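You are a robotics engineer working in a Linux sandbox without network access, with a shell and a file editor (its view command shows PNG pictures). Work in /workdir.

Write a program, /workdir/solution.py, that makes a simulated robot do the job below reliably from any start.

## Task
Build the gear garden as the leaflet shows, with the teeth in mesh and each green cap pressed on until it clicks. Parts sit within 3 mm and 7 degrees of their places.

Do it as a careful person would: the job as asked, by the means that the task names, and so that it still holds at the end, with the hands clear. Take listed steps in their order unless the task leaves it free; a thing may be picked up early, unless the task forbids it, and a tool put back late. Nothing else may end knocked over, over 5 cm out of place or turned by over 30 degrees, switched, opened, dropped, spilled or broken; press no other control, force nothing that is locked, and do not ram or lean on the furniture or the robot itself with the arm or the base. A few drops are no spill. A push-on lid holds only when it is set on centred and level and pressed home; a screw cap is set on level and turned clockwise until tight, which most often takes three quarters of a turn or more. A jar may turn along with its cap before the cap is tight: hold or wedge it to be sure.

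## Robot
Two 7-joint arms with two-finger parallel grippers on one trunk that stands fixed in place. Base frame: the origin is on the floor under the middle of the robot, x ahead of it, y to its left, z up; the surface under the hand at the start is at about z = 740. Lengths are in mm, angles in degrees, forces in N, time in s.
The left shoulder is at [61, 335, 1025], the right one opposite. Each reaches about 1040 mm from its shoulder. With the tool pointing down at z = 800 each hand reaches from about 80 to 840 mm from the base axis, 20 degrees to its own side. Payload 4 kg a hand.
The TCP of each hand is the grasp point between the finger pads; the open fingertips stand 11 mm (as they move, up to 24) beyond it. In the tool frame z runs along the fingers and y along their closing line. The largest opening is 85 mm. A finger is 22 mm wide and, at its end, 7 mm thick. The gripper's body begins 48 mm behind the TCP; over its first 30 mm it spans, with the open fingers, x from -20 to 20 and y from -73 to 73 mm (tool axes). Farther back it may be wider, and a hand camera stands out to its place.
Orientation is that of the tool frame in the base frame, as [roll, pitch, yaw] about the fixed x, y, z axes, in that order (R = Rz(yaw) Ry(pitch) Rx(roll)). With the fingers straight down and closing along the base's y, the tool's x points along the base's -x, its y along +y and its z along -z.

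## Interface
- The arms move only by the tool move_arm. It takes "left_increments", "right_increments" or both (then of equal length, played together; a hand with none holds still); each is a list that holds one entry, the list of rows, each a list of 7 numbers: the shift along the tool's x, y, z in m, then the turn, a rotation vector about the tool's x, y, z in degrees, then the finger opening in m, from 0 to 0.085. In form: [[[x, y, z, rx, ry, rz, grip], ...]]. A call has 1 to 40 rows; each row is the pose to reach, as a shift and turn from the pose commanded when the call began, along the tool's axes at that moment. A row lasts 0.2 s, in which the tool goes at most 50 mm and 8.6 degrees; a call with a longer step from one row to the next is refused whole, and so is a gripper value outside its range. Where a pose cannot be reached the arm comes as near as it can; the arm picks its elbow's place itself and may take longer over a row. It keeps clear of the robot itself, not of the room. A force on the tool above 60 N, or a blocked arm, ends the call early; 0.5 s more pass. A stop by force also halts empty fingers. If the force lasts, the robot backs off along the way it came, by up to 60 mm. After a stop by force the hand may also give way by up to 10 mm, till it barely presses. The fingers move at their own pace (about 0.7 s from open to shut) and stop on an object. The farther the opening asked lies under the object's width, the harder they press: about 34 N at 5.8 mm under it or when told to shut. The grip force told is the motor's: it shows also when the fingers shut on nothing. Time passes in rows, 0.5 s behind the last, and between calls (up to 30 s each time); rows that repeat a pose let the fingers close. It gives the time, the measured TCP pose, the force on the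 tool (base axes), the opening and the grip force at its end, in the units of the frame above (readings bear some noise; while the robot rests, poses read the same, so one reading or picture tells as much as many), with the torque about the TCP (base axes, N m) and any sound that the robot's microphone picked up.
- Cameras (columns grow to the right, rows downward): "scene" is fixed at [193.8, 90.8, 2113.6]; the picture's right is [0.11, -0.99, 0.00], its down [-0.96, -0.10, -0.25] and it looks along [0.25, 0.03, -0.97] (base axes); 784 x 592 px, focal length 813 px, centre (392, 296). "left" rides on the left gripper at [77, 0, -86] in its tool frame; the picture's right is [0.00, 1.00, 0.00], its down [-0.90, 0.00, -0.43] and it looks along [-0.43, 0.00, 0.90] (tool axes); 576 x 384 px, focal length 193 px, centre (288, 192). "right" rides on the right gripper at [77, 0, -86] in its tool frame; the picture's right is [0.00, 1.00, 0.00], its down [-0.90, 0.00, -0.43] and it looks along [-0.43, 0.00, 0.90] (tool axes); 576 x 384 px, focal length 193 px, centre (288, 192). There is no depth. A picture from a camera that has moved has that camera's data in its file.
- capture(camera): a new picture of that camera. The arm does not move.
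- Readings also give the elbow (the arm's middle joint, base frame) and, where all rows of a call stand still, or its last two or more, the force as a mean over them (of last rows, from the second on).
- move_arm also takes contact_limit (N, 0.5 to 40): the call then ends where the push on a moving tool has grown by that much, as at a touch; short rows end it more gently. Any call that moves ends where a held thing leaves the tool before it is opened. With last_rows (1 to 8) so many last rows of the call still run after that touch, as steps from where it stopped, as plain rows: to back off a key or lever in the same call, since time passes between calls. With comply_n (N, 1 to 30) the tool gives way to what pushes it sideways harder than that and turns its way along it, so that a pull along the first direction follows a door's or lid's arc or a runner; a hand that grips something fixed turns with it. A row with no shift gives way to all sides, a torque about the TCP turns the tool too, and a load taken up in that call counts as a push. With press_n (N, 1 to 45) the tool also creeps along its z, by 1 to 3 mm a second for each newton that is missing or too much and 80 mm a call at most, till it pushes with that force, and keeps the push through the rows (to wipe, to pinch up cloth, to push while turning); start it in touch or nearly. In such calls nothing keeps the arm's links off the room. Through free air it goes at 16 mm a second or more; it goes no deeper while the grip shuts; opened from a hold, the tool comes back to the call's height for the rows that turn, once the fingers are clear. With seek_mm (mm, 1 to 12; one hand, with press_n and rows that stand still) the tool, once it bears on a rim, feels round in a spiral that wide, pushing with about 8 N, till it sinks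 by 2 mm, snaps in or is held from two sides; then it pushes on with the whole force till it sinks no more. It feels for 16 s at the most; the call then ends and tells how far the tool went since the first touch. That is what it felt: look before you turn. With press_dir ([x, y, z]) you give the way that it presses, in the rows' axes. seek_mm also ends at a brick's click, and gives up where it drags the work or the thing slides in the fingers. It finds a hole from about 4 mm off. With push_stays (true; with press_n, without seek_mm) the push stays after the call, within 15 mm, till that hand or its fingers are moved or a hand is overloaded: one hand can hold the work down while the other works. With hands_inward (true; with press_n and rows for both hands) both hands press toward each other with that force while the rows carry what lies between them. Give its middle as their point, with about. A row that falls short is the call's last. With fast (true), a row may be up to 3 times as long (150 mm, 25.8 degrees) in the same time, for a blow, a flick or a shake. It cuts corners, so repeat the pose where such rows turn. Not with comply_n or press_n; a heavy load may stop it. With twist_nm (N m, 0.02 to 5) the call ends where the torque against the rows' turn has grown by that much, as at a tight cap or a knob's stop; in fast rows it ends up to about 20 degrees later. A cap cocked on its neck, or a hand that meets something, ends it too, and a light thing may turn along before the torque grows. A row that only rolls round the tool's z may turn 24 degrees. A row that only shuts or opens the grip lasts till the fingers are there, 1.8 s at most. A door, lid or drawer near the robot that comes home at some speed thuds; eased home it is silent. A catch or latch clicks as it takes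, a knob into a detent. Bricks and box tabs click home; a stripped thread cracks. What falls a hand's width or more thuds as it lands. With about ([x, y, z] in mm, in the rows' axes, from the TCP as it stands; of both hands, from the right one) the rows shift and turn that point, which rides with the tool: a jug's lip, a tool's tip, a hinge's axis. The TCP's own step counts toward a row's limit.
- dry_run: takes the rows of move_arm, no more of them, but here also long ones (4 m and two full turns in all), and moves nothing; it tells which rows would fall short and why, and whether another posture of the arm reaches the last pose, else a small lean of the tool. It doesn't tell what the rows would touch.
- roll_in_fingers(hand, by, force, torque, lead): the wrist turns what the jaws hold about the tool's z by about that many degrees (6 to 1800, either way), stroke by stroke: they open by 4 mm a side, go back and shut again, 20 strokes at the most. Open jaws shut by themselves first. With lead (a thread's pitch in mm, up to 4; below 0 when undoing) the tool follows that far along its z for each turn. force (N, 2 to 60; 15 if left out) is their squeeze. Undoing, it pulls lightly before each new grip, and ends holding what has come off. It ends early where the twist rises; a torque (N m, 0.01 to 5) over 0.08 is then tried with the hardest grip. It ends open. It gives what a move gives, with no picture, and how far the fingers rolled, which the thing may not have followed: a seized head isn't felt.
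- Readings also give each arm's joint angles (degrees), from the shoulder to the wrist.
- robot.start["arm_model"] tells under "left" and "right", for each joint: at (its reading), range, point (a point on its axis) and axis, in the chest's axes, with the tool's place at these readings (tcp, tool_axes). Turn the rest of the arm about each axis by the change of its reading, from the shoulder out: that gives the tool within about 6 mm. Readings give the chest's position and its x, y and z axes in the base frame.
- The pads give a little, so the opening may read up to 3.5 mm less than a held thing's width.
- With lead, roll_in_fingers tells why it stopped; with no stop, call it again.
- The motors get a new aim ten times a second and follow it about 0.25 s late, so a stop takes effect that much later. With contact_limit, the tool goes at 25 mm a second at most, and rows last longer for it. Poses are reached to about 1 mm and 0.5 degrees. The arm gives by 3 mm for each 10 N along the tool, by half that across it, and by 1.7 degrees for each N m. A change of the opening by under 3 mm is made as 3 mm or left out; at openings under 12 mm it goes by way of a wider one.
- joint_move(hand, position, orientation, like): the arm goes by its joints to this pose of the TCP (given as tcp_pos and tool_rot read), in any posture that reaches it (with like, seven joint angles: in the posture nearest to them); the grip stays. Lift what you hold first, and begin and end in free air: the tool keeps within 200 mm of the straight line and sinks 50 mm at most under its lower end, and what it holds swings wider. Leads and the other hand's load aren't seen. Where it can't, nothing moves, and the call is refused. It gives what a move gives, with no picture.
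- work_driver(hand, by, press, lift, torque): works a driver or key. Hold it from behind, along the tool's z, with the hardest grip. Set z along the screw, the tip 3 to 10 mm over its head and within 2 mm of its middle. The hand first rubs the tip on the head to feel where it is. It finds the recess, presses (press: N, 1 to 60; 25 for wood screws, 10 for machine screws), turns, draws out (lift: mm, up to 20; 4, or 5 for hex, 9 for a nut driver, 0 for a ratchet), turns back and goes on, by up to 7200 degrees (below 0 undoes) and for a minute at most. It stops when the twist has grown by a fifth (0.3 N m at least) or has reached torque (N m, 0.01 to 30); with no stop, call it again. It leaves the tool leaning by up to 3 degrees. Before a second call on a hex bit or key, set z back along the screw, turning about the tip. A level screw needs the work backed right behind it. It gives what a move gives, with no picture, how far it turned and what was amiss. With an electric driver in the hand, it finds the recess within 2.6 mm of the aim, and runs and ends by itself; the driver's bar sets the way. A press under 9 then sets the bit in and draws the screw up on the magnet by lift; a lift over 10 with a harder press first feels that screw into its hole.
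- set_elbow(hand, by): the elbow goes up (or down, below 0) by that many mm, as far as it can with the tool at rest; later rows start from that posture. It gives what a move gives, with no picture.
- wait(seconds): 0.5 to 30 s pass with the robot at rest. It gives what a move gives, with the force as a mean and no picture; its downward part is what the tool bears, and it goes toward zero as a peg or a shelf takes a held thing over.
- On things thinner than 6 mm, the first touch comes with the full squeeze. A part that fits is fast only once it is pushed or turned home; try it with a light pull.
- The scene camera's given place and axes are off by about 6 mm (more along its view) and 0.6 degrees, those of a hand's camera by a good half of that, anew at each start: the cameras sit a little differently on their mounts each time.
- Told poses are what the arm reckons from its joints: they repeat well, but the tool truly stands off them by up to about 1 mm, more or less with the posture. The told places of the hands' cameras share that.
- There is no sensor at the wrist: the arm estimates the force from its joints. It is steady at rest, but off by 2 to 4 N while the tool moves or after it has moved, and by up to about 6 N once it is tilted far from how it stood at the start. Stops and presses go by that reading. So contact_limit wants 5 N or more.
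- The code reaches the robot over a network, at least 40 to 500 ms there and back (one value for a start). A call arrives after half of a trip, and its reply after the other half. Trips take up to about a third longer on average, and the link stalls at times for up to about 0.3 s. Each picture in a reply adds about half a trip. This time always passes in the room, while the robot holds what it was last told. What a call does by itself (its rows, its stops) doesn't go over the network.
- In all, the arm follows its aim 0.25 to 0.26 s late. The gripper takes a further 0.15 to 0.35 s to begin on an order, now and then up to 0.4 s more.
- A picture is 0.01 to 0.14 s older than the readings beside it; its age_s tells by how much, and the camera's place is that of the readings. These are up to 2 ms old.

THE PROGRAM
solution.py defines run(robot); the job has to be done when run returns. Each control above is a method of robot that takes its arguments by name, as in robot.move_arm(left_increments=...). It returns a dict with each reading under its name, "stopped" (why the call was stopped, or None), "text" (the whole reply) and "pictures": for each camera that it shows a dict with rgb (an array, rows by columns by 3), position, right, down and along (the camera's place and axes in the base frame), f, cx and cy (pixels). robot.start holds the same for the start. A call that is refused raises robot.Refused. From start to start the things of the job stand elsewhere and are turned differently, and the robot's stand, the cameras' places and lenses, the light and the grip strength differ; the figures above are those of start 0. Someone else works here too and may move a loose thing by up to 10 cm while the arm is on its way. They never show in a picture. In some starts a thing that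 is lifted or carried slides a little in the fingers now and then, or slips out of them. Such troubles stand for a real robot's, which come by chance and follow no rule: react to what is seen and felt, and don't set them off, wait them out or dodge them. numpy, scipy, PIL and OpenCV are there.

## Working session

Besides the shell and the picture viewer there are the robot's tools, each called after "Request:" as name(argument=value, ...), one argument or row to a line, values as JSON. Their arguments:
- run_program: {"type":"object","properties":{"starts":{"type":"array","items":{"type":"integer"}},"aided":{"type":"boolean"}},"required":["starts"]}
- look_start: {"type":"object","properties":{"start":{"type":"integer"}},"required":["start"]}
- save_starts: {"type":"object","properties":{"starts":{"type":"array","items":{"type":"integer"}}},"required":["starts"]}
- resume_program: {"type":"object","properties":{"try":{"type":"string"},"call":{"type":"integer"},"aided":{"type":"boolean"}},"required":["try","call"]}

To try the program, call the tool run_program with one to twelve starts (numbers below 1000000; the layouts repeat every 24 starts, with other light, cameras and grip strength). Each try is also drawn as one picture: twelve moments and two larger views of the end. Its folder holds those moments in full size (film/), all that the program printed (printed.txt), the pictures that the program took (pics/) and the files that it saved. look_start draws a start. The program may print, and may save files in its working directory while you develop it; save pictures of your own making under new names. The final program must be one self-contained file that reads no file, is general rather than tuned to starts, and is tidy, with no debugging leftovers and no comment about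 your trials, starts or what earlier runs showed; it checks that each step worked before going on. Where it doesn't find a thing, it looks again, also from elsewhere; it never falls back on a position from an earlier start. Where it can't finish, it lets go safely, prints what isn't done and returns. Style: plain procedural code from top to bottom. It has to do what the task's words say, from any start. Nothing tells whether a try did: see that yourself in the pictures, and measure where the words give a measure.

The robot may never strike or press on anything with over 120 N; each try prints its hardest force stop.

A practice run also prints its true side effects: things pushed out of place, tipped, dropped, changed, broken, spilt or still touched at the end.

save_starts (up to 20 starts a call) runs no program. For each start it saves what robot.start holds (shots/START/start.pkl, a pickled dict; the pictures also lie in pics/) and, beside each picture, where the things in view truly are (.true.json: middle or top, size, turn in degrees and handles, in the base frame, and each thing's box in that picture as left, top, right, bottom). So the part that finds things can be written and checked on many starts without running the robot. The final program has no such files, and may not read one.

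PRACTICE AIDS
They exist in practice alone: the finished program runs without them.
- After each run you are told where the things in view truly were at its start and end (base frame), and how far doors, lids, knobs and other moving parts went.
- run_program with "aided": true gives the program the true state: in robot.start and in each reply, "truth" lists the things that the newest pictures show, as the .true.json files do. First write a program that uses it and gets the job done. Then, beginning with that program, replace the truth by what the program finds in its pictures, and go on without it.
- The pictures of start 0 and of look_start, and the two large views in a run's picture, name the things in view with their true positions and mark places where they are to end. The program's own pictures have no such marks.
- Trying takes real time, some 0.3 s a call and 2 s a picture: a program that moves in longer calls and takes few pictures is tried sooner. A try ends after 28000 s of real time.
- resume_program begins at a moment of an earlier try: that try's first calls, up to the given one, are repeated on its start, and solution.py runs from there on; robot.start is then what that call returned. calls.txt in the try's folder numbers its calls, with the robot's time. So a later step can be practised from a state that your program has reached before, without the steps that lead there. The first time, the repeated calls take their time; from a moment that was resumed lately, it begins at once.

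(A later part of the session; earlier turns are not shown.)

```bash
cd /workdir && cat src/d_board.py src/e_shapes.py src/f_fit.py
```

```text
# ---------------------------------------------------------------- board and calibration

def board_outlines(view, z):
    """Poses that the board may have, judged by the strip of grass along its long side."""
    points = grid_points((250, -450), (950, 750), z, 2.0)
    r, g, b = np.moveaxis(sample(smooth(view), project(view, points)) + 1, -1, 0)
    for greenness in (1.2, 1.1, 1.35):
        grass = in_sight(view, points) & (g > greenness * np.maximum(r, b))
        labels, count = ndimage.label(cv2.morphologyEx(grass.astype(np.uint8), cv2.MORPH_OPEN, np.ones((5, 5))))
        for label in range(1, count + 1):
            middle, size, angle = cv2.minAreaRect(points[labels == label][:, :2].astype(np.float32))
            if abs(max(size) - GRASS_LENGTH) < 20 and min(size) < 50:
                for extra in (0, 180):
                    axes = turn(UP * (angle + extra + (0 if size[0] < size[1] else 90)))
                    yield np.array([*middle, z]) + (BOARD_SIZE[0] / 2 - 4 - min(size) / 2) * axes[:, 0], axes


def board_from_holes(numbers, places):
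    """The level pose of the board that puts these holes at these places."""
    model, places = HOLES[numbers], np.asarray(places)
    a, b = model - model.mean(0), places[:, :2] - places[:, :2].mean(0)
    axes = turn(UP * heading([np.sum(a * b), np.sum(a[:, 0] * b[:, 1] - a[:, 1] * b[:, 0])]))
    return places.mean(0) - axes @ [*model.mean(0), 0], axes


def find_board(view, z):
    for board in board_outlines(view, z):
        found = holes_in(view, board, 12)
        if len(found) >= 4:
            return board_from_holes(list(found), on_plane(view, list(found.values()), z))
    return None


def holes_in(view, board, search):
    pixels = [find_hole(view, place, -board[1][:, 0], search) for place in hole_places(board)]
    return {number: pixel for number, pixel in enumerate(pixels) if pixel is not None}


def hole_places(board):
    return board[0] + np.c_[HOLES, np.zeros(len(HOLES))] @ board[1].T


def find_hole(view, place, stem, search):
    """The pixel of a hole's middle near the given place, or None. Its stem leaves it along `stem`."""
    blue = smooth(view)[..., 2].copy()
    grain = np.linalg.norm(place - view["at"]) / view["f"]
    spokes = np.array([level(a) for a in heading(stem) + np.linspace(45, 315, 25)])
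    radii = np.arange(1.0, HOLE_RADIUS + 1.5 + 2.2 * grain, 0.1)
    shifts = grid_points((-search, -search), (search + 0.1, search + 0.1), 0, 1.0).reshape(-1, 1, 3)
    inner = sample(blue, project(view, place + shifts + 2 * spokes[::2])).max(1)
    outer = sample(blue, project(view, place + shifts + radii[-5] * spokes[::2])).min(1)
    middle = place + shifts[np.argmax((outer - inner) / (outer + 20)), 0]
    basis = np.c_[spokes[:, :2], np.ones(len(spokes))]
    for _ in range(3):
        profile = sample(blue, project(view, middle + spokes[:, None] * radii[:, None]))
        dark, light = profile[:, :5].mean(1), profile[:, -8:].mean(1)
        if np.min(light - dark) < 15:
            return None
        radius = radii[0] + 0.1 * np.clip((light[:, None] - profile) / (light - dark)[:, None], -0.2, 1.2).sum(1)
        circle = np.linalg.lstsq(basis, radius, rcond=None)[0]
        middle = middle + [circle[0], circle[1], 0]
    is_round = np.std(radius - basis @ circle) < 0.1 + 0.2 * grain and abs(circle[2] - HOLE_RADIUS) < 0.4 + 0.5 * grain
    return project(view, middle) if is_round and in_sight(view, middle + 8 * spokes).all() else None


def pad_edges(views, mount):
    """Points on the open fingers' outline, where the pictures show them and the direction across each edge."""
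    edges = np.concatenate([PAD_EDGES, PAD_EDGES * [1, -1, 1]])
    along = np.repeat(edges[:, 1] - edges[:, 0], 6, 0)
    points = np.repeat(edges[:, 0], 6, 0) + along * np.tile(np.linspace(0, 1, 6), 6)[:, None]
    camera = place_camera(dict(views[0], tool=(np.zeros(3), np.eye(3))), mount)
    backdrop = np.percentile([view["rgb"].mean(-1) for view in views], 75, axis=0).astype(np.float32)
    pixels = project(camera, points)
    across = unit(project(camera, points + unit(along)) - pixels)[:, ::-1] * [-1, 1]
    steps = np.arange(-4, 4.01, 0.1)
    profile = sample(cv2.GaussianBlur(backdrop, (0, 0), 0.6), pixels[:, None] + across[:, None] * steps[:, None])
    slope = np.abs(ndimage.gaussian_filter1d(profile, 4, order=1, axis=1))
    return camera, points, pixels + across * steps[slope.argmax(1)][:, None], across


def calibrate(hand, views, board):
    """Finds how the hand's camera sits on its mount, and the board as this arm sees it."""
    mount = np.zeros(6)
    for search, with_pads in ((12, False), (4, False), (3, True)):
        sights = [(view, holes_in(place_camera(view, mount), board, search)) for view in views]
        sights = [(view, list(found), np.array(list(found.values()))) for view, found in sights if found]
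        if len(sights) < 5:
            return None
        camera, points, pixels, across = pad_edges(views, mount)

        def misfit(x):
            holes = hole_places((x[6:9], turn(UP * x[9])))
            errors = [(project(place_camera(view, x[:6]), holes[numbers]) - seen).ravel()
                      for view, numbers, seen in sights]
            pads = np.sum((project(place_camera(camera, x[:6]), points) - pixels) * across, 1)
            return np.concatenate(errors + [with_pads * 1.5 * pads, x[:6] / [30, 30, 30, 4, 4, 4]])

        fit = least_squares(misfit, np.r_[mount, board[0], heading(board[1][:, 0])], loss="cauchy", f_scale=0.6)
        mount, board = fit.x[:6], (fit.x[6:9], turn(UP * fit.x[9]))
    if np.median(np.abs(fit.fun)) > 0.6:
        return None
    state[hand].update(mount=mount, board=board)
    for view in views:
        place_camera(view, mount)
    return board


# ---------------------------------------------------------------- shapes

def circle(radius, z, pitch):
    angles = np.linspace(0, 2 * np.pi, max(6, int(2 * np.pi * radius / pitch)), endpoint=False)
    return np.c_[radius * np.cos(angles), radius * np.sin(angles), np.full(len(angles), float(z))]


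def spread(corners, pitch):
    """Evenly spaced points along a line through the corners, with the line's direction at each."""
    steps = np.diff(corners, axis=0)
    run = np.r_[0, np.cumsum(np.linalg.norm(steps, axis=1))]
    count = max(1, round(run[-1] / pitch))
    at = (np.arange(count) + 0.5) * run[-1] / count
    index = np.searchsorted(run, at) - 1
    return corners[index] + unit(steps)[index] * (at - run[index])[:, None], unit(steps)[index]


@cache
def rim_corners(kind):
    """The closed, anticlockwise outline of a gear's or the daisy's top face."""
    count = TEETH[kind]
    if kind == "daisy":
        angles = np.radians(np.linspace(-74, 74, 9))
        tooth = np.c_[PETAL_AT + PETAL_RADIUS * np.cos(angles), PETAL_RADIUS * np.sin(angles), np.full(9, HEIGHT[kind])]
    else:
        radius, half = MODULE * count / 2 + TOOTH_FLANK[:, 0], TOOTH_FLANK[:, 1]
        flank = np.c_[np.sqrt(radius ** 2 - half ** 2), half, np.full(len(half), GEAR_BODY)]
        root = (radius[0] + 0.3) * level(180 / count) + GEAR_BODY * UP
        tooth = np.concatenate([flank * [1, -1, 1], flank[::-1], [root]])
    corners = np.concatenate([tooth @ turn(UP * 360 * i / count).T for i in range(count)])
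    return np.concatenate([corners, corners[:1]])


@cache
def flat_edges(kind):
    """Points along the painted faces' edges, with the direction of each edge; the paint lies to its left."""
    bore = circle(BORE_RADIUS, HEIGHT[kind], 2.0)
    points, along = spread(rim_corners(kind), 2.4)
    return np.concatenate([points, bore]), np.concatenate([along, unit(np.cross(bore, UP))])


@cache
def turned_edges(kind):
    """The places where a turned part can show an outline: along its sides and round its rims."""
    profile = PROFILE[kind]
    steps = np.diff(profile, axis=0)
    normals = unit(steps[:, ::-1] * [1, -1])
    sides, rims = [], []
    for i in range(len(steps)):
        if steps[i, 1] > 1.2:
            sides += [(*point, *normals[i]) for point in spread(profile[i:i + 2], 2.0)[0]]
        if i and steps[i - 1, 0] * steps[i, 1] > steps[i - 1, 1] * steps[i, 0]:
            for point in circle(*profile[i], 1.6):
                outward = unit(point * [1, 1, 0])
                rims.append([point, np.cross(UP, outward)] + [outward * n[0] + UP * n[1] for n in normals[i - 1:i + 1]])
    return np.array(sides), np.array(rims)


def inside_part(kind, points):
    radius, z = np.hypot(points[..., 0], points[..., 1]), points[..., 2]
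    if kind in PROFILE:
        profile = PROFILE[kind]
        return radius < np.interp(z, profile[:, 1] + 1e-4 * np.arange(len(profile)), profile[:, 0]) - 0.05
    inside = (radius < HUB_RADIUS + 0.8) & (z > GEAR_BODY) & (z < HEIGHT[kind])
    if kind == "red":
        inside |= (np.hypot(points[..., 0] - KNOB_AT, points[..., 1]) < KNOB_RADIUS + 0.8) & (z < KNOB_TOP)
    return inside


def outline(kind, pose, eye):
    """Points on a part's outline as seen from the eye, with the outward direction across the outline."""
    eye = (eye - pose[0]) @ pose[1]
    if kind in PROFILE:
        sides, rims = turned_edges(kind)
        facing = np.sum(rims[:, 2:] * (eye - rims[:, :1]), -1)
        rims = rims[facing[:, 0] * facing[:, 1] < 0]
        across = unit(np.cross(rims[:, 1], eye - rims[:, 0]))
        across *= np.sign(np.sum(across * (rims[:, 2] + rims[:, 3]), 1))[:, None]
        cosine = (sides[:, 0] + sides[:, 3] / sides[:, 2] * (sides[:, 1] - eye[2])) / (np.hypot(*eye[:2]) + 1e-6)
        sides, angle = np.tile(sides[abs(cosine) < 1], (2, 1)), np.arccos(cosine[abs(cosine) < 1])
        angle = np.arctan2(eye[1], eye[0]) + np.r_[angle, -angle]
        outward = np.c_[np.cos(angle), np.sin(angle), 0 * angle]
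        points = np.concatenate([rims[:, 0], outward * sides[:, :1] + UP * sides[:, 1:2]])
        across = np.concatenate([across, outward * sides[:, 2:3] + UP * sides[:, 3:]])
        reach = np.arange(-45.0, 46.0, 2.0) * (kind == "axle")
    else:
        points, along = flat_edges(kind)
        across = unit(np.cross(along, eye - points))
        reach = np.arange(1.0, 38.0, 3.0)
    rays = (points + 0.6 * across)[:, None] + unit(eye - points)[:, None] * reach[:, None]
    shown = ~inside_part(kind, rays).any(1)
    return pose[0] + points[shown] @ pose[1].T, across[shown] @ pose[1].T


@cache
def surface(kind):
    """Points all over a part."""
    if kind in PROFILE:
        return np.concatenate([circle(r, z, 0.9) for r, z in spread(PROFILE[kind], 0.9)[0]])
    rim = spread(rim_corners(kind), 0.9)[0]
    points = [rim * [share, share, 1] for share in np.arange(1.0, 0.3, -0.03)] + [rim * [1, 1, 0], rim * [1, 1, 0.5]]
    points += [circle(r, HEIGHT[kind], 0.9) for r in np.arange(HUB_RADIUS, BORE_RADIUS, -0.8)]
    points += [circle(HUB_RADIUS, z, 0.9) for z in np.arange(GEAR_BODY, HEIGHT[kind], 2.0)]
    if kind == "red":
        points += [circle(r, z, 0.9) + [KNOB_AT, 0, 0] for r in (1, 2.2, 3.4, KNOB_RADIUS)
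                   for z in np.arange(KNOB_TOP, GEAR_BODY, -2.0)]
    return np.concatenate(points)


def centre_of(kind, pose):
    return pose[0] + pose[1][:, 2] * HEIGHT[kind] / 2


def middle_of(part):
    return centre_of(part["kind"], part["pose"])


def pose_about(kind, centre, axes):
    return centre - axes[:, 2] * HEIGHT[kind] / 2, axes


def tilt_of(pose):
    return angle_between(pose[1][:, 2], UP)


# ---------------------------------------------------------------- what stands on the table

def map_cells(points):
    cells = np.rint(points[..., :2] - MAP_CORNER).astype(int)
    return np.clip(cells[..., 0], 0, MAP_SIZE[0] - 1), np.clip(cells[..., 1], 0, MAP_SIZE[1] - 1)


def height_map(without=(), with_parts=True):
    """The height of everything that is known, at a pitch of 1 mm."""
    heights = np.full(MAP_SIZE, state["table"], np.float32)
    for corners, top in sorted(state["blocks"], key=lambda block: block[1]):
        cv2.fillConvexPoly(heights, np.rint(corners[:, 1::-1] - MAP_CORNER[::-1]).astype(np.int32), float(top))
    for part in state["parts"] if with_parts else ():
        if not any(part is other for other in without):
            points = part["pose"][0] + surface(part["kind"]) @ part["pose"][1].T
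            np.maximum.at(heights, map_cells(points), points[:, 2].astype(np.float32))
    return heights


def in_the_open(points, eye, heights):
    """Which points have nothing that is known between them and the eye."""
    rays = points[:, None] + unit(eye - points)[:, None] * np.arange(1.5, 80.0, 2.5)[:, None]
    return np.all(rays[..., 2] > heights[map_cells(rays)] - 1.5, 1)


# ---------------------------------------------------------------- fitting a shape to pictures

def paint_image(view, kind):
    """The picture as an image in which this kind of part stands out; for turned parts it keeps three channels."""
    if kind not in view:
        paint = np.array(PAINT[kind], float)
        tint = unit(paint - paint.mean())
        if kind in PROFILE:
            weights = (np.eye(3) + (2.5 if kind == "cap" else 1.0) * np.outer(tint, tint)) / 1.5
        else:
            weights = np.array([0.5, 0, 0.5]) if kind == "daisy" else 1.5 * tint
        view[kind] = smooth(view) @ weights.astype(np.float32)
    return view[kind]


def edge_offsets(view, kind, pose, search, heights):
    """For each visible outline point: where it is, the way across, how far off the picture's edge lies, how clear."""
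    points, across = outline(kind, pose, view["at"])
    grain = np.linalg.norm(pose[0] - view["at"]) / view["f"]
    shown = in_sight(view, points + 1.2 * grain * across)
    if heights is not None:
        shown &= in_the_open(points + 0.8 * across, view["at"], heights)
    points, across = points[shown], across[shown]
    if len(points) < 8:
        return None
    steps = np.arange(-search - 1.0, search + 1.01, 0.25)
    along = np.cross(across, unit(view["at"] - points))
    lines = points[:, None] + across[:, None] * (grain * steps)[:, None]
    image = paint_image(view, kind)
    left, right = (sample(image, project(view, lines + side * grain * along[:, None])) for side in (-0.6, 0.6))
    profile = (left + right) / 2
    slope, skew = profile[:, :-6] - profile[:, 6:], 1.25 * (left - right)[:, 3:-3]
    if kind in PROFILE:
        slope, skew = np.linalg.norm(slope, axis=-1), np.linalg.norm(skew, axis=-1)
    light = sample(smooth(view), project(view, points)).max(-1, keepdims=True) + 30
    contrast = np.maximum(slope - 1.2 * abs(skew), 0) / light
    clearness = contrast / (contrast + 0.04)
    is_peak = (slope[:, 1:-1] >= slope[:, :-2]) & (slope[:, 1:-1] > slope[:, 2:])
    merit = is_peak * (clearness * contrast ** 0.25)[:, 1:-1] * np.exp(-(steps[4:-4] / search) ** 2)
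    rows, best = np.arange(len(points)), merit.argmax(1) + 1
    before, at, after = (slope[rows, best + i] for i in (-1, 0, 1))
    offset = steps[best + 3] + 0.125 * np.clip((after - before) / np.maximum(2 * at - before - after, 1e-6), -1, 1)
    return points, across, offset * grain, clearness[rows, best] * (merit.max(1) > 0), grain


def fit_pose(kind, pose, views, heights, searches=(3.0, 2.0, 1.5, 1.25), leeway=(8, 8, 8, 15, 15, 15), frame=None):
    """Moves a part's outline onto the edges in the pictures. Gives the pose and how well the pictures bear it out.

    The leeway tells how far it may shift along and turn about the frame's axes."""
    frame = np.eye(3) if frame is None else frame
    stiffness = np.diag(1 / np.square(leeway))
    moved, support = np.zeros(6), 0.0
    for search in searches:
        found = [edge_offsets(view, kind, pose, search, heights) for view in views]
        found = [edges for edges in found if edges is not None]
        if not found:
            return pose, 0.0
        points, across, offset, clearness = (np.concatenate([edges[i] for edges in found]) for i in range(4))
        grain = np.concatenate([np.full(len(edges[0]), edges[4]) for edges in found])
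        centre = centre_of(kind, pose)
        slopes = np.c_[across @ frame, np.radians(np.cross(points - centre, across) @ frame)]
        step = np.zeros(6)
        for width in (0.7, 0.45, 0.3):
            error = (offset - slopes @ step) / grain
            weight = clearness / (1 + (error / (width * search)) ** 2) ** 2 / grain ** 2
            step = np.linalg.solve(slopes.T * weight @ slopes + stiffness, slopes.T * weight @ offset - stiffness @ moved)
        moved += step
        pose = pose_about(kind, centre + frame @ step[:3], turn(frame @ step[3:]) @ pose[1])
        support = float(np.mean(clearness * np.exp(-((offset - slopes @ step) / grain / 0.9) ** 2)))
    return pose, support
```

```bash
cd /workdir && cat src/g_find.py src/h_plan.py
```

```text
# ---------------------------------------------------------------- finding things

def tint_of(colours):
    logs = np.log(np.asarray(colours, np.float32) + 8)
    return logs[..., :2] - logs[..., 1:]


def painted(view, kind):
    """Which pixels are nearer to this paint than to any other; the daisy and the mat differ in brightness only."""
    if "paints" not in view:
        tint = tint_of(cv2.GaussianBlur(smooth(view), (0, 0), 0.8))
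        names = [name for name in PAINT if name != "daisy"]
        view["paints"] = names, np.argmin([np.square(tint - tint_of(PAINT[name])).sum(-1) for name in names], 0).astype(np.uint8)
    names, nearest = view["paints"]
    if kind not in ("daisy", "mat"):
        return nearest == names.index(kind)
    bright = smooth(view).min(-1)
    if kind == "mat":
        return (nearest == names.index("mat")) & (bright < 150)
    darkest = cv2.erode(cv2.blur(bright, (9, 9)), np.ones((51, 51)))
    return (nearest == names.index("mat")) & (bright > np.minimum(2.2 * darkest + 20, 160))


def share_seen_as(views, kind, points):
    """For each point, the share of the nearby views that show this paint there; -1 where none shows the point."""
    votes, count = np.zeros(points.shape[:-1]), np.zeros(points.shape[:-1])
    for view in views:
        near = np.linalg.norm((points - view["at"])[..., :2], axis=-1) < view["at"][2] - state["table"] + 10
        weight = in_sight(view, points[near])
        votes[near] += weight * sample(painted(view, kind).astype(np.float32), project(view, points[near]))
        count[near] += weight
    return np.where(count > 0, votes / np.maximum(count, 1), -1)


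def patches(mask, points, closing, opening):
    """The corners of a rectangle round each patch of the mask that is wider than the opening (in cells)."""
    mask = cv2.morphologyEx(mask.astype(np.uint8), cv2.MORPH_CLOSE, np.ones((closing, closing)))
    labels, count = ndimage.label(cv2.morphologyEx(mask, cv2.MORPH_OPEN, np.ones((opening, opening))))
    cells = sorted((points[labels == label][:, :2].astype(np.float32) for label in range(1, count + 1)), key=len)
    return [cv2.boxPoints(cv2.minAreaRect(patch)).astype(float) for patch in cells[::-1]]


def find_blocks(views):
    """Finds the big things that the hands have to keep off: the mat, the board, the rack and the leaflet."""
    table, board = state["table"], state["board"]
    corners = np.array([[1, 1, 0], [1, -1, 0], [-1, -1, 0], [-1, 1, 0]]) * [*BOARD_SIZE, 0] / 2
    blocks = [((board[0] + corners @ board[1].T)[:, :2], board[0][2])]
    points = grid_points(board[0][:2] - [350, 600], board[0][:2] + [420, 600], table + MAT_HEIGHT, 2.0)
    beside_board = np.any(np.abs((points - board[0]) @ board[1])[..., :2] > np.array(BOARD_SIZE) / 2 + 6, -1)
    dark = share_seen_as(views, "mat", points)
    mats = patches(ndimage.binary_fill_holes(dark > 0.5) | ~beside_board, points, 27, 41)[:1]
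    blocks += [(corners, table + MAT_HEIGHT) for corners in mats]
    on_mat = np.zeros(points.shape[:2], np.uint8)
    for corners in mats:
        cv2.fillConvexPoly(on_mat, np.rint((corners - points[0, 0, :2])[:, ::-1] / 2).astype(np.int32), 1)
    wood = share_seen_as(views, "axle", points + RACK_HEIGHT * UP)
    racks = patches((wood > 0.9) & beside_board & (cv2.erode(on_mat, np.ones((5, 5))) > 0), points, 1, 7)
    blocks += [(corners, table + MAT_HEIGHT + RACK_HEIGHT) for corners in racks
               if np.linalg.norm(corners - np.roll(corners, 1, 0), axis=1).min() > 50]
    paper = (share_seen_as(views, "daisy", points) > 0.55) & (points[..., 0] > board[0][0] + BOARD_SIZE[0] / 2 + 20)
    for corners in patches(paper & (share_seen_as(views, "axle", points) < 0.5), points, 3, 3):
        if np.linalg.norm(corners - np.roll(corners, 1, 0), axis=1).max() > 200:
            behind = cv2.convexHull(np.concatenate([corners, corners + [200, 0]]).astype(np.float32))
            blocks.append((behind[:, 0].astype(float), table + LEAFLET_HEIGHT))
    for side in (-1, 1):
        unseen = np.array([[-600, 0], [600, 0], [600, 600], [-600, 600]]) + [0, WORK_AREA_HALF_WIDTH]
        blocks.append((board[0][:2] + unseen * [1, side], table + 60))
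    state["blocks"] = blocks


def slopes_of(view, kind):
    """The direction of the sharp edge at each pixel, as long as the edge is clear (up to one)."""
    if ("slopes", kind) not in view:
        image = paint_image(view, kind)
        image = cv2.GaussianBlur(image, (0, 0), 0.7) - (kind in PROFILE) * cv2.GaussianBlur(image, (0, 0), 3.5)
        slopes = np.stack([cv2.Sobel(image, -1, 1, 0), cv2.Sobel(image, -1, 0, 1)], -1) / 8
        if kind in PROFILE:
            strongest = np.square(slopes).sum(-1).argmax(-1)
            slopes = 1.6 * np.take_along_axis(slopes, strongest[..., None, None], 2)[:, :, 0]
        slopes /= smooth(view).max(-1, keepdims=True) + 30
        view["slopes", kind] = slopes / (np.linalg.norm(slopes, axis=-1, keepdims=True) + 0.025)
    return view["slopes", kind]


def hint_image(view, kind):
    """How much each pixel's surroundings look like a part of this kind: its paint or, for wood, its corners."""
    grain = (view["at"][2] - state["table"]) / view["f"]
    size = 4.2 if kind in PROFILE else 11.0
    hint = cv2.GaussianBlur(painted(view, kind).astype(np.float32), (0, 0), size / grain)
    if kind in ("axle", "daisy"):
        x, y = np.moveaxis(slopes_of(view, kind), -1, 0) * (hint > 0.25)
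        xx, xy, yy = (cv2.GaussianBlur(v, (0, 0), 1.6 * size / grain) for v in (x * x, x * y, y * y))
        hint = 4.5 * ((xx + yy) / 2 - np.hypot((xx - yy) / 2, xy))
    return hint


def seeds(views, kind, low, high):
    """Places where the pictures agree on a hint of such a part, the likeliest first."""
    points = grid_points(low, high, 0, 3.0) + UP * (state["table"] + np.array([10.0, 22.0, 38.0]))[:, None, None, None]
    total, count = np.zeros(points.shape[:-1]), np.zeros(points.shape[:-1])
    for view in views:
        near = np.linalg.norm((points - view["at"])[..., :2], axis=-1) < view["at"][2] - state["table"]
        weight = in_sight(view, points[near]) / np.linalg.norm(points[near] - view["at"], axis=-1) ** 2
        total[near] += weight * np.log(sample(hint_image(view, kind), project(view, points[near])) + 0.03)
        count[near] += weight
    hint = np.where(count > 0, np.exp(total / np.maximum(count, 1e-12)), 0).max(0)
    peaks = (hint > 0.3) & (hint == ndimage.maximum_filter(hint, 7))
    return points[1][peaks][np.argsort(-hint[peaks])]


@cache
def resting_ways(kind):
    """Axes that a loose part may have, each with the height of its middle over the point that it rests on."""
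    if kind in PROFILE:
        tilts, step = ((65, 82, 100, 117), 8) if kind == "axle" else ((90,), 15)
        ways = [np.eye(3)] + [turn([180, 0, 0])] * (kind == "cap")
        ways += [turn(UP * yaw) @ turn([0, tilt, 0]) for tilt in tilts for yaw in range(0, 360, step)]
    else:
        leans = [np.zeros(3)] + [tilt * level(yaw) for tilt in (15, 30) for yaw in range(0, 360, 45)]
        ways = [turn(lean) @ turn(UP * 360 * phase / 5 / TEETH[kind]) for lean in leans for phase in range(5)]
    return [(axes, -np.min((surface(kind) - UP * HEIGHT[kind] / 2) @ axes[2])) for axes in ways]


def likely_poses(kind, place, views, ground, taken):
    """Tries all ways of resting at all spots near the place, and gives the best few poses."""
    spots = grid_points(place[:2] - 18, place[:2] + 18.1, 0, 1.6 if kind in PROFILE else 2.0).reshape(-1, 3)
    levels = np.unique(ground[map_cells(grid_points(place[:2] - 36, place[:2] + 37, 0, 4.0))])
    trials, centres_at = [], {}
    for axes, rest in resting_ways(kind):
        lifts = [0.0] if axes[2, 2] < 0.99 or kind == "cap" else [0.0, -PEG_LENGTH] if kind == "axle" else [0.0, 6.0, 12.0]
        heights = tuple(round(z + rest + lift) for z in levels for lift in lifts if -1 < z + lift - state["table"] < 60)
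        if heights not in centres_at:
            centres = (spots + UP * np.array(heights)[:, None, None]).reshape(-1, 3)
            for view in views if kind in PROFILE else ():
                paint = cv2.dilate(painted(view, kind).astype(np.uint8), np.ones((3, 3) if kind == "axle" else (11, 11)))
                centres = centres[(sample(paint, project(view, centres)) > 0) | ~in_sight(view, centres)] if len(centres) else centres
            for other in taken:
                centres = centres[np.linalg.norm(centres - other, axis=1) > 11]
            centres_at[heights] = centres, [np.rint(project(view, centres)).astype(np.int32) for view in views]
        centres, centre_pixels = centres_at[heights]
        if len(centres) == 0:
            continue
        middle = centres.mean(0)
        total, count = np.zeros(len(centres)), 0
        for view, shifts in zip(views, centre_pixels):
            points, across = (values[::2] for values in outline(kind, pose_about(kind, middle, axes), view["at"]))
            shown = in_sight(view, points)
            pixels = project(view, points[shown])
            normals = unit(project(view, points[shown] + across[shown]) - pixels) @ [-1, 1j]
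            slopes = slopes_of(view, kind).view(np.complex64)
            stride = [1, slopes.shape[1]]
            cells = (shifts @ stride)[:, None] + np.rint(pixels - project(view, middle)).astype(int) @ stride
            match = (slopes.take(cells, mode="clip") * normals.astype(np.complex64)).real
            total += np.square(match if kind in PROFILE else np.maximum(match, 0)).sum(1)
            count += len(pixels)
        trials.append((total.max() / (count + 10), pose_about(kind, centres[total.argmax()], axes)))
    chosen = []
    for _, pose in sorted(trials, key=lambda trial: -trial[0]):
        if len(chosen) < 6 and all(angle_between(pose[1][:, 2], other[1][:, 2]) > 20 or
                                   np.linalg.norm(pose[0] - other[0]) > 8 for other in chosen):
            chosen.append(pose)
    return chosen


def best_views(views, place, count=4):
    """The nearest views of a place, if possible all from one hand."""
    ring = place + circle(20, 0, 16)
    ranked = sorted(((np.linalg.norm(view["at"] - place) * (3 - 2 * in_sight(view, ring).mean()), i)
                     for i, view in enumerate(views) if in_sight(view, ring).mean() > 0.5))
    ranked = sorted((far + 70 * (views[i]["hand"] != views[ranked[0][1]]["hand"]), i) for far, i in ranked)
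    return [views[i] for _, i in ranked[:count]]


def knob_forward(pose, views):
    """The red gear's pose, turned by whole teeth so that the knob stands on its x axis."""
    turns = [pose[1] @ turn(UP * 360 * i / TEETH["red"]) for i in range(TEETH["red"])]
    knobs = np.array([pose[0] + np.array([[KNOB_AT, 0, z] for z in np.arange(GEAR_BODY + 4, KNOB_TOP, 3.0)]) @ axes.T
                      for axes in turns])
    votes = sum((sample(painted(view, "axle").astype(np.float32), project(view, knobs)) - 0.5) * in_sight(view, knobs)
                for view in views)
    return pose[0], turns[votes.sum(1).argmax()]


def paint_share(kind, pose, views, heights):
    """How much of what should be the part's paint has that colour in the pictures."""
    points = np.array([[0.0, 0.0, z] for z in np.arange(4.0, HEIGHT[kind] - 2, 3.0)])
    if kind not in PROFILE:
        points = rim_corners(kind)[:-1:3] * [0.62, 0.62, 1]
    points = pose[0] + points @ pose[1].T
    votes = [sample(painted(view, kind).astype(np.float32), project(view, points))[
        in_sight(view, points) & in_the_open(points, view["at"], heights)] for view in views]
    votes = np.concatenate(votes)
    return float(votes.mean()) if len(votes) else 0.0


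def socket_votes(pose, views):
    """Above zero if the pictures show a cap's dark socket in the end that is taken for its foot, below zero if not."""
    votes = []
    for view, (level_of_end, sign) in product(views, ((0.0, 1), (HEIGHT["cap"], -1))):
        middle, ring = (pose[0] + circle(radius, level_of_end, 1.5) @ pose[1].T for radius in (1.2, 6.5))
        if sign * unit(middle[0] - view["at"]) @ pose[1][:, 2] > 0.4 and in_sight(view, ring).all():
            inner, outer = (sample(smooth(view), project(view, points))[:, 1] for points in (middle, ring))
            votes.append(sign if inner.min() < 0.62 * np.percentile(outer, 30) else -sign)
    return sum(votes) / max(len(votes), 1)


def settle(kind, pose, views, heights):
    """Fits a pose freely, then stands it exactly on end or lays it level if that is how it seems to rest."""
    pose, support = fit_pose(kind, pose, views, heights)
    for tilt in (0, 90, 180) if kind == "cap" else (0,):
        if abs(tilt_of(pose) - tilt) < dict(axle=5, cap=20).get(kind, 3):
            axis = turn(UP * heading(pose[1][:, 2])) @ turn([0, tilt, 0]) @ UP
            axes = turn(swing(pose[1][:, 2], axis)) @ pose[1]
            pose, support = fit_pose(kind, pose_about(kind, centre_of(kind, pose), axes), views, heights,
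                                     (1.5, 1.25), (3, 3, 3, 1e-3, 1e-3, 10))
    return pose, support


def refine(kind, pose, views, heights):
    """The best fit near a pose, with the red gear's knob and a cap's socket the right way round."""
    pose, support = settle(kind, pose, views, heights)
    if kind == "cap":
        flipped = settle(kind, pose_about(kind, centre_of(kind, pose), pose[1] @ turn([180, 0, 0])), views, heights)
        return max((pose, support), flipped, key=lambda fit: fit[1] + 0.2 * socket_votes(fit[0], views))
    return knob_forward(pose, views) if kind == "red" else pose, support


def part_near(kind, place, views, ground, heights, taken):
    """The best fit of such a part near a place, with its support."""
    views = best_views(views, place)
    fits = [refine(kind, pose, views, heights) for pose in likely_poses(kind, place, views[:3], ground, taken)] if views else []
    best = (0.0, None)
    for pose, support in fits:
        points = pose[0] + surface(kind)[::7] @ pose[1].T
        sunk = np.mean(points[:, 2] < heights[map_cells(points)] - 4)
        if sunk < 0.3 and all(np.linalg.norm(centre_of(kind, pose) - other) > 9 for other in taken):
            best = max(best, (support * min(1.0, 0.4 + paint_share(kind, pose, views, heights)), pose), key=lambda fit: fit[0])
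    return best


# ---------------------------------------------------------------- choosing how to move a part

def box_points(low, high, pitch):
    ticks = [np.linspace(a, b, int(np.ceil((b - a) / pitch)) + 1) for a, b in zip(low, high)]
    points = np.stack(np.meshgrid(*ticks), -1).reshape(-1, 3)
    return points[np.any((points == low) | (points == high), 1)]


@cache
def hand_points(closed, opened):
    """Points on the fingers as they sweep between two openings and, wider apart, on the rest of the hand."""
    tip, half = tip_depth(closed), opened / 2
    finger = np.concatenate([box_points((-width, closed / 2, tip - back), (width, half + thickness, tip - front), 2.5)
                             for width, thickness, front, back in FINGER_BLOCKS])
    links = [((-20, -min(half + thickness, 73), tip - back), (20, min(half + thickness, 73), tip - front))
             for thickness, front, back in ((28, 37, 46), (38, 46, 72))]
    body = np.concatenate([box_points(low, high, 8.0) for low, high in (*links, *HAND_BOXES)])
    return np.concatenate([finger, finger * [1, -1, 1]]), body


def widened(heights, by):
    shape = cv2.MORPH_ELLIPSE if by < 10 else cv2.MORPH_RECT
    return cv2.dilate(heights, cv2.getStructuringElement(shape, (2 * by + 1, 2 * by + 1)))


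def room_without(parts):
    """For the fingers and for the rest of the hand: levels to stay above, each with the cost of going under it."""
    heights = height_map(without=parts)
    return ([(widened(heights, by) + over, cost) for by, over, cost in ((1, 0.8, np.inf), (3, 0.8, 2), (5, 2.5, 0.6))],
            [(widened(heights, by) + over, cost) for by, over, cost in ((8, 3, np.inf), (10, 8, 1), (14, 14, 0.6))])


def is_clear(pose):
    """Whether a hand in this pose keeps well off the tall things."""
    points = pose[0] + hand_points(0.0, 85.0)[1] @ pose[1].T
    return "tall" not in state or bool(np.all(points[:, 2] > state["tall"][map_cells(points)]))


def crowding(pose, closed, opened, room):
    total = 0.0
    for points, levels in zip(hand_points(closed, opened), room):
        points = pose[0] + points @ pose[1].T
        points = points[points[:, 2] < state["table"] + LEAFLET_HEIGHT]
        cells = map_cells(points)
        for heights, cost in levels[::-1]:
            if np.all(points[:, 2] > heights[cells]):
                break
            total += cost
        if total == np.inf:
            break
    return total


def side_grasp(kind, pitch, aside, margin):
    """The tool pose at that angle to a part's axis that has the most of the axis between the pads, and how much that is.

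    The fingers' corners stay the margin away from the end that the part stands on."""
    width, _, low, high = HOLD[kind]
    axes, corner = tool_axes(0, pitch), 11 * abs(np.sin(np.radians(pitch))) + margin
    if abs(pitch) < 85 or kind == "axle":
        levels = np.arange(low + corner * (0.8 if kind == "daisy" else 1), high + 12, 0.5)
    else:
        levels = np.arange(HEIGHT[kind] - corner * (abs(pitch) > 95), -5, -0.5)
    tips = levels[:, None] * UP + [aside, 0, 0]
    on_pad = (np.arange(low + 0.25, high, 0.5)[:, None] * UP - tips[:, None]) @ axes
    grip = np.clip(np.minimum(11 - abs(on_pad[..., 0]), -on_pad[..., 2]) / 3, 0, 1).sum(1) / 2
    return (tips[grip > grip.max() - 0.01].mean(0) - tip_depth(width) * axes[:, 2], axes), grip.max()


@cache
def grasps(kind):
    """Ways to hold a part, the cheapest first: cost, angle to its axis, tool pose in its frame, width between the pads."""
    limit, found = dict(axle=100, cap=180, blue=20).get(kind, 30), []
    for pitch, aside in product(range(-limit, limit + 1, 5), np.arange(-7.5, 7.6, 1.5) if kind in PROFILE else [0.0]):
        if kind == "axle":
            margins = (0, 6, 12) if abs(pitch) > 85 else (0,)
        else:
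            margins = (0, 2, 4) if kind in TEETH else (2.5, 0.5) if 30 < abs(pitch) < 85 else (3, 1)
        for rank, margin in enumerate(margins):
            pose, grip = side_grasp(kind, pitch, aside, margin)
            if grip > (5.5 if kind == "axle" else 3.2):
                cost = abs(pitch) / (40 if kind in PROFILE else 15) + 12 / grip + abs(aside) / 12 + 1.2 * rank
                found.append((cost, abs(pitch), pose, HOLD[kind][0]))
    for side, depth, aside in product((90, -90), (7, 5), (0, 3, -3, 6, -6)) if kind == "cap" else ():
        axes = turn([side, 0, 0]) @ TOOL_DOWN
        middle = UP * HEIGHT[kind] / 2 + axes @ [aside, 0, depth - tip_depth(HEIGHT[kind])]
        found.append((7 + abs(aside) / 6 - depth / 4, 90, (middle, axes), HEIGHT[kind]))
    return sorted(found, key=lambda grasp: grasp[0])


def spins(angles):
    return Rotation.from_euler("z", np.reshape(angles, (-1, 1)), degrees=True).as_matrix()


@cache
def grasp_spins(kind):
    """The turns about its axis from which a part may be taken: across two teeth, beside the knob, or any."""
    if kind in ("blue", "daisy"):
        return spins(90 + (np.arange(TEETH[kind]) + 0.5) * 360 / TEETH[kind])
    return spins(np.add.outer([0, 180], np.arange(-20, 21, 10)) if kind == "red" else np.arange(0, 360, 10))


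def squared_up(kind, pose):
    """A turned part's pose with its y axis level; the spin about its own axis means nothing."""
    if kind not in PROFILE:
        return pose
    return pose[0], turn(UP * heading(pose[1][:, 2])) @ turn([0, tilt_of(pose), 0])


def pose_costs(hand, poses, lift):
    """How awkward it is for the arm to come down to each of these poses from that much higher."""
    effort = np.maximum(strain(hand, poses), strain(hand, raised(poses, lift)))
    lean = np.degrees(np.arccos(np.clip(-poses[1][:, 2, 2], -1, 1)))
    roll = np.degrees(np.arcsin(np.clip(abs(poses[1][:, 2, 1]), 0, 1)))
    change = np.sqrt(np.maximum(3 - np.sum(poses[1] * state[hand]["aim"][1], (1, 2)), 0))
    costs = 2.5 * effort ** 2 + lean / 50 + roll / 5 + abs(posture(hand, poses)[2]) / 400 + change / 6
    for position, axes in state[hand]["shunned"]:
        costs += 4 * ((np.linalg.norm(poses[0] - position, axis=1) < 30) & (np.sum(poses[1] * axes, (1, 2)) > 2.8))
    return np.where((effort < 1) & (lean < 72) & (roll < 17), costs, np.inf)


def best_pose(hand, kind, targets, turns, grasp, width, room, limit=np.inf):
    """The cheapest tool pose that holds a part at one of the targets, turned about its axis in one of the ways.

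    Gives its cost, the pose, the opening that clears the part and the target's number; or None."""
    axes = np.concatenate([target[1] @ turns for target in targets])
    poses = compose((np.repeat([target[0] for target in targets], len(turns), 0), axes), grasp)
    bottom = min(min(target[0][2], centre_of(kind, target)[2] - 10) for target in targets)
    costs = pose_costs(hand, poses, state["table"] + TRAVEL_HEIGHT - bottom)
    best = None
    for i in np.argsort(costs):
        pose = poses[0][i], poses[1][i]
        for play, most_roll, extra in ((5.0, 0.3, 0.0), (3.2, 0.15, 1.0), (1.8, 0.05, 3.0)):
            if costs[i] + extra < limit and abs(pose[1][2, 1]) < most_roll:
                cost = costs[i] + extra + crowding(pose, width, width + 2 * play, room)
                if cost < limit and is_clear(pose):
                    best, limit = dict(cost=cost, pose=pose, opening=width + 2 * play, target=i // len(turns)), cost
    return best


def best_place(hand, kind, goal, grasp, width, room, limit=np.inf):
    """A goal has poses, which are given in the board's frame, and the turns that a part may have in them."""
    targets = [compose(state[hand]["board"], pose) for pose in goal["poses"]]
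    return best_pose(hand, kind, targets, goal["turns"], grasp, width, room, limit)


def best_plan(kind, pose, goal, room, picks, limit=np.inf):
    """The best hand and grasp for taking a part from its pose to the goal, or None. `picks` remembers the grasps tried."""
    pose, best = squared_up(kind, pose), None
    tilt, tilt_after = tilt_of(pose), tilt_of(goal["poses"][0])
    for hand in HANDS:
        for number, (cost, pitch, grasp, width) in enumerate(grasps(kind)):
            cost += 0.4 * (hand != state["busy"])
            if cost >= limit:
                break
            if abs(pitch - tilt) > MOST_LEAN[kind] or abs(pitch - tilt_after) > MOST_LEAN[kind]:
                continue
            if (hand, number) not in picks:
                picks[hand, number] = best_pose(hand, kind, [pose], grasp_spins(kind), grasp, width, room)
            pick = picks[hand, number]
            if pick and cost + pick["cost"] < limit:
                held = compose(invert(pose), pick["pose"])
                place = best_place(hand, kind, goal, held, width, room, limit - cost - pick["cost"])
                if place:
                    limit = cost + pick["cost"] + place["cost"]
                    best = dict(cost=limit, hand=hand, goal=goal, width=width, grasp=held, pick=pick, place=place)
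    return best


def seated(kind):
    return [part for part in state["parts"] if part["kind"] == kind and part["hole"] is not None]


def meshing_yaw(kind):
    """The turn on the board at which a gear's teeth fall between those of its neighbour; None for the first gear."""
    hole = GEAR_ON_HOLE.index(kind)
    for other in (part for name in GEAR_ON_HOLE for part in seated(name) if abs(part["hole"] - hole) == 1):
        line = heading(HOLES[hole] - HOLES[other["hole"]])
        phase = wrap(heading(state["board"][1].T @ other["pose"][1][:, 0]) - line, 360 / TEETH[other["kind"]])
        return line + 180 + (180 - phase * TEETH[other["kind"]]) / TEETH[kind]
    return None


def seat_pose(kind, hole, yaw=0.0):
    return np.array([*HOLES[hole], SEAT_LEVEL[kind]]), turn(UP * yaw)


def seat_goal(kind):
    """The places on the board that are still open to this kind of part."""
    holes = range(len(HOLES)) if kind in PROFILE else [GEAR_ON_HOLE.index("blue" if kind == "daisy" else kind)]
    holes = [hole for hole in holes if all(part["hole"] != hole for part in seated(kind))]
    yaw = meshing_yaw(kind) if kind in GEAR_ON_HOLE else None
    return dict(holes=holes, poses=[seat_pose(kind, hole, yaw or 0.0) for hole in holes],
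                turns=spins(np.arange(0, 360, 10 if yaw is None else 360 / TEETH[kind])))


def free_spots(part):
    """Level places on the mat or the table with the most room round them."""
    heights = height_map(without=[part])
    table, middle = state["table"], state["board"][0]
    ground = height_map(with_parts=False)
    taken = (heights > ground + 1) | (ground > table + MAT_HEIGHT + 1)
    free = cv2.distanceTransform((~taken).astype(np.uint8), cv2.DIST_L2, 5)
    radius = np.linalg.norm(surface(part["kind"])[:, :2], axis=1).max() + 22
    even = widened(ground, int(radius)) + widened(-ground, int(radius)) < 1
    points = grid_points(middle[:2] - [215, 400], middle[:2] + [150, 400], 0, 5.0).reshape(-1, 3)
    points[:, 2] = ground[map_cells(points)]
    points = points[even[map_cells(points)] & (free[map_cells(points)] > radius)]
    merit = np.minimum(free[map_cells(points)], 95) - np.linalg.norm(points - part["pose"][0], axis=1) / 15
    spots = []
    for point in points[np.argsort(-merit)]:
        if len(spots) < 5 and all(np.linalg.norm(point - spot) > 70 for spot in spots):
            spots.append(point)
    return spots


def spot_goal(kind, spots, tilt, yaws=(0,)):
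    """Ways to set a part down on the free spots, on its foot or on its side."""
    poses = []
    for spot in spots:
        for yaw in yaws:
            axes = turn(UP * yaw) @ turn([0, tilt, 0])
            rest = -np.min((surface(kind) - UP * HEIGHT[kind] / 2) @ axes[2])
            poses.append(compose(invert(state["board"]), pose_about(kind, spot + UP * rest, axes)))
    return dict(holes=None, poses=poses, turns=spins(np.arange(0, 360, 180 if tilt else 10)))


def plan_by_stages(part, room, picks):
    """A plan that sets the part down on a free spot, so that it can be taken better from there."""
    kind, spots = part["kind"], free_spots(part)
    if not spots:
        return None
    toppled_cap = kind == "cap" and tilt_of(part["pose"]) > 30
    standing = spot_goal(kind, spots, SELF_RIGHTING_TILT, range(0, 360, 20)) if toppled_cap else spot_goal(kind, spots, 0)
    plan = best_plan(kind, part["pose"], standing, room, picks)
    if kind not in PROFILE or plan and (tilt_of(part["pose"]) < 30 or toppled_cap and plan["cost"] < 13):
        return plan
    onward, plans = seat_goal(kind) if kind == "axle" else standing, []
    for spot in spots:
        for yaw in range(0, 360, 30):
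            lying = spot_goal(kind, [spot], LYING_TILT[kind], [yaw])
            first = best_plan(kind, part["pose"], lying, room, picks)
            then = first and best_plan(kind, compose(state["board"], lying["poses"][0]), onward, room, {}, 12)
            if then:
                plans.append((first["cost"] + then["cost"], first))
        if plans:
            return min(plans, key=lambda entry: entry[0])[1]
    return plan


def loose_neighbours(part, within):
    """The other loose parts near a part, the nearest first."""
    others = [other for other in state["parts"] if other is not part and other["hole"] is None]
    others = [other for other in others if np.linalg.norm(middle_of(other) - middle_of(part)) < within]
    return sorted(others, key=lambda other: np.linalg.norm(middle_of(other) - middle_of(part)))


def plan_for(part, manner):
    """How to bring a part to its seat or, failing a good way to do that, a stage nearer to it.

    "nudging" lets the fingers push aside the loose axles and caps next to it; "clearing" only takes it out of the way."""
    kind, picks, direct = part["kind"], {}, None
    beside = [other for other in loose_neighbours(part, 50) if manner == "nudging" and other["kind"] in PROFILE]
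    room = room_without([part] + beside)
    if manner != "clearing" and (kind != "cap" or tilt_of(part["pose"]) < 30):
        direct = best_plan(kind, part["pose"], seat_goal(kind), room, picks)
    plan = direct if direct and direct["cost"] < 13 else plan_by_stages(part, room, picks) or direct
    return plan and dict(plan, part=part, manner=manner)
```

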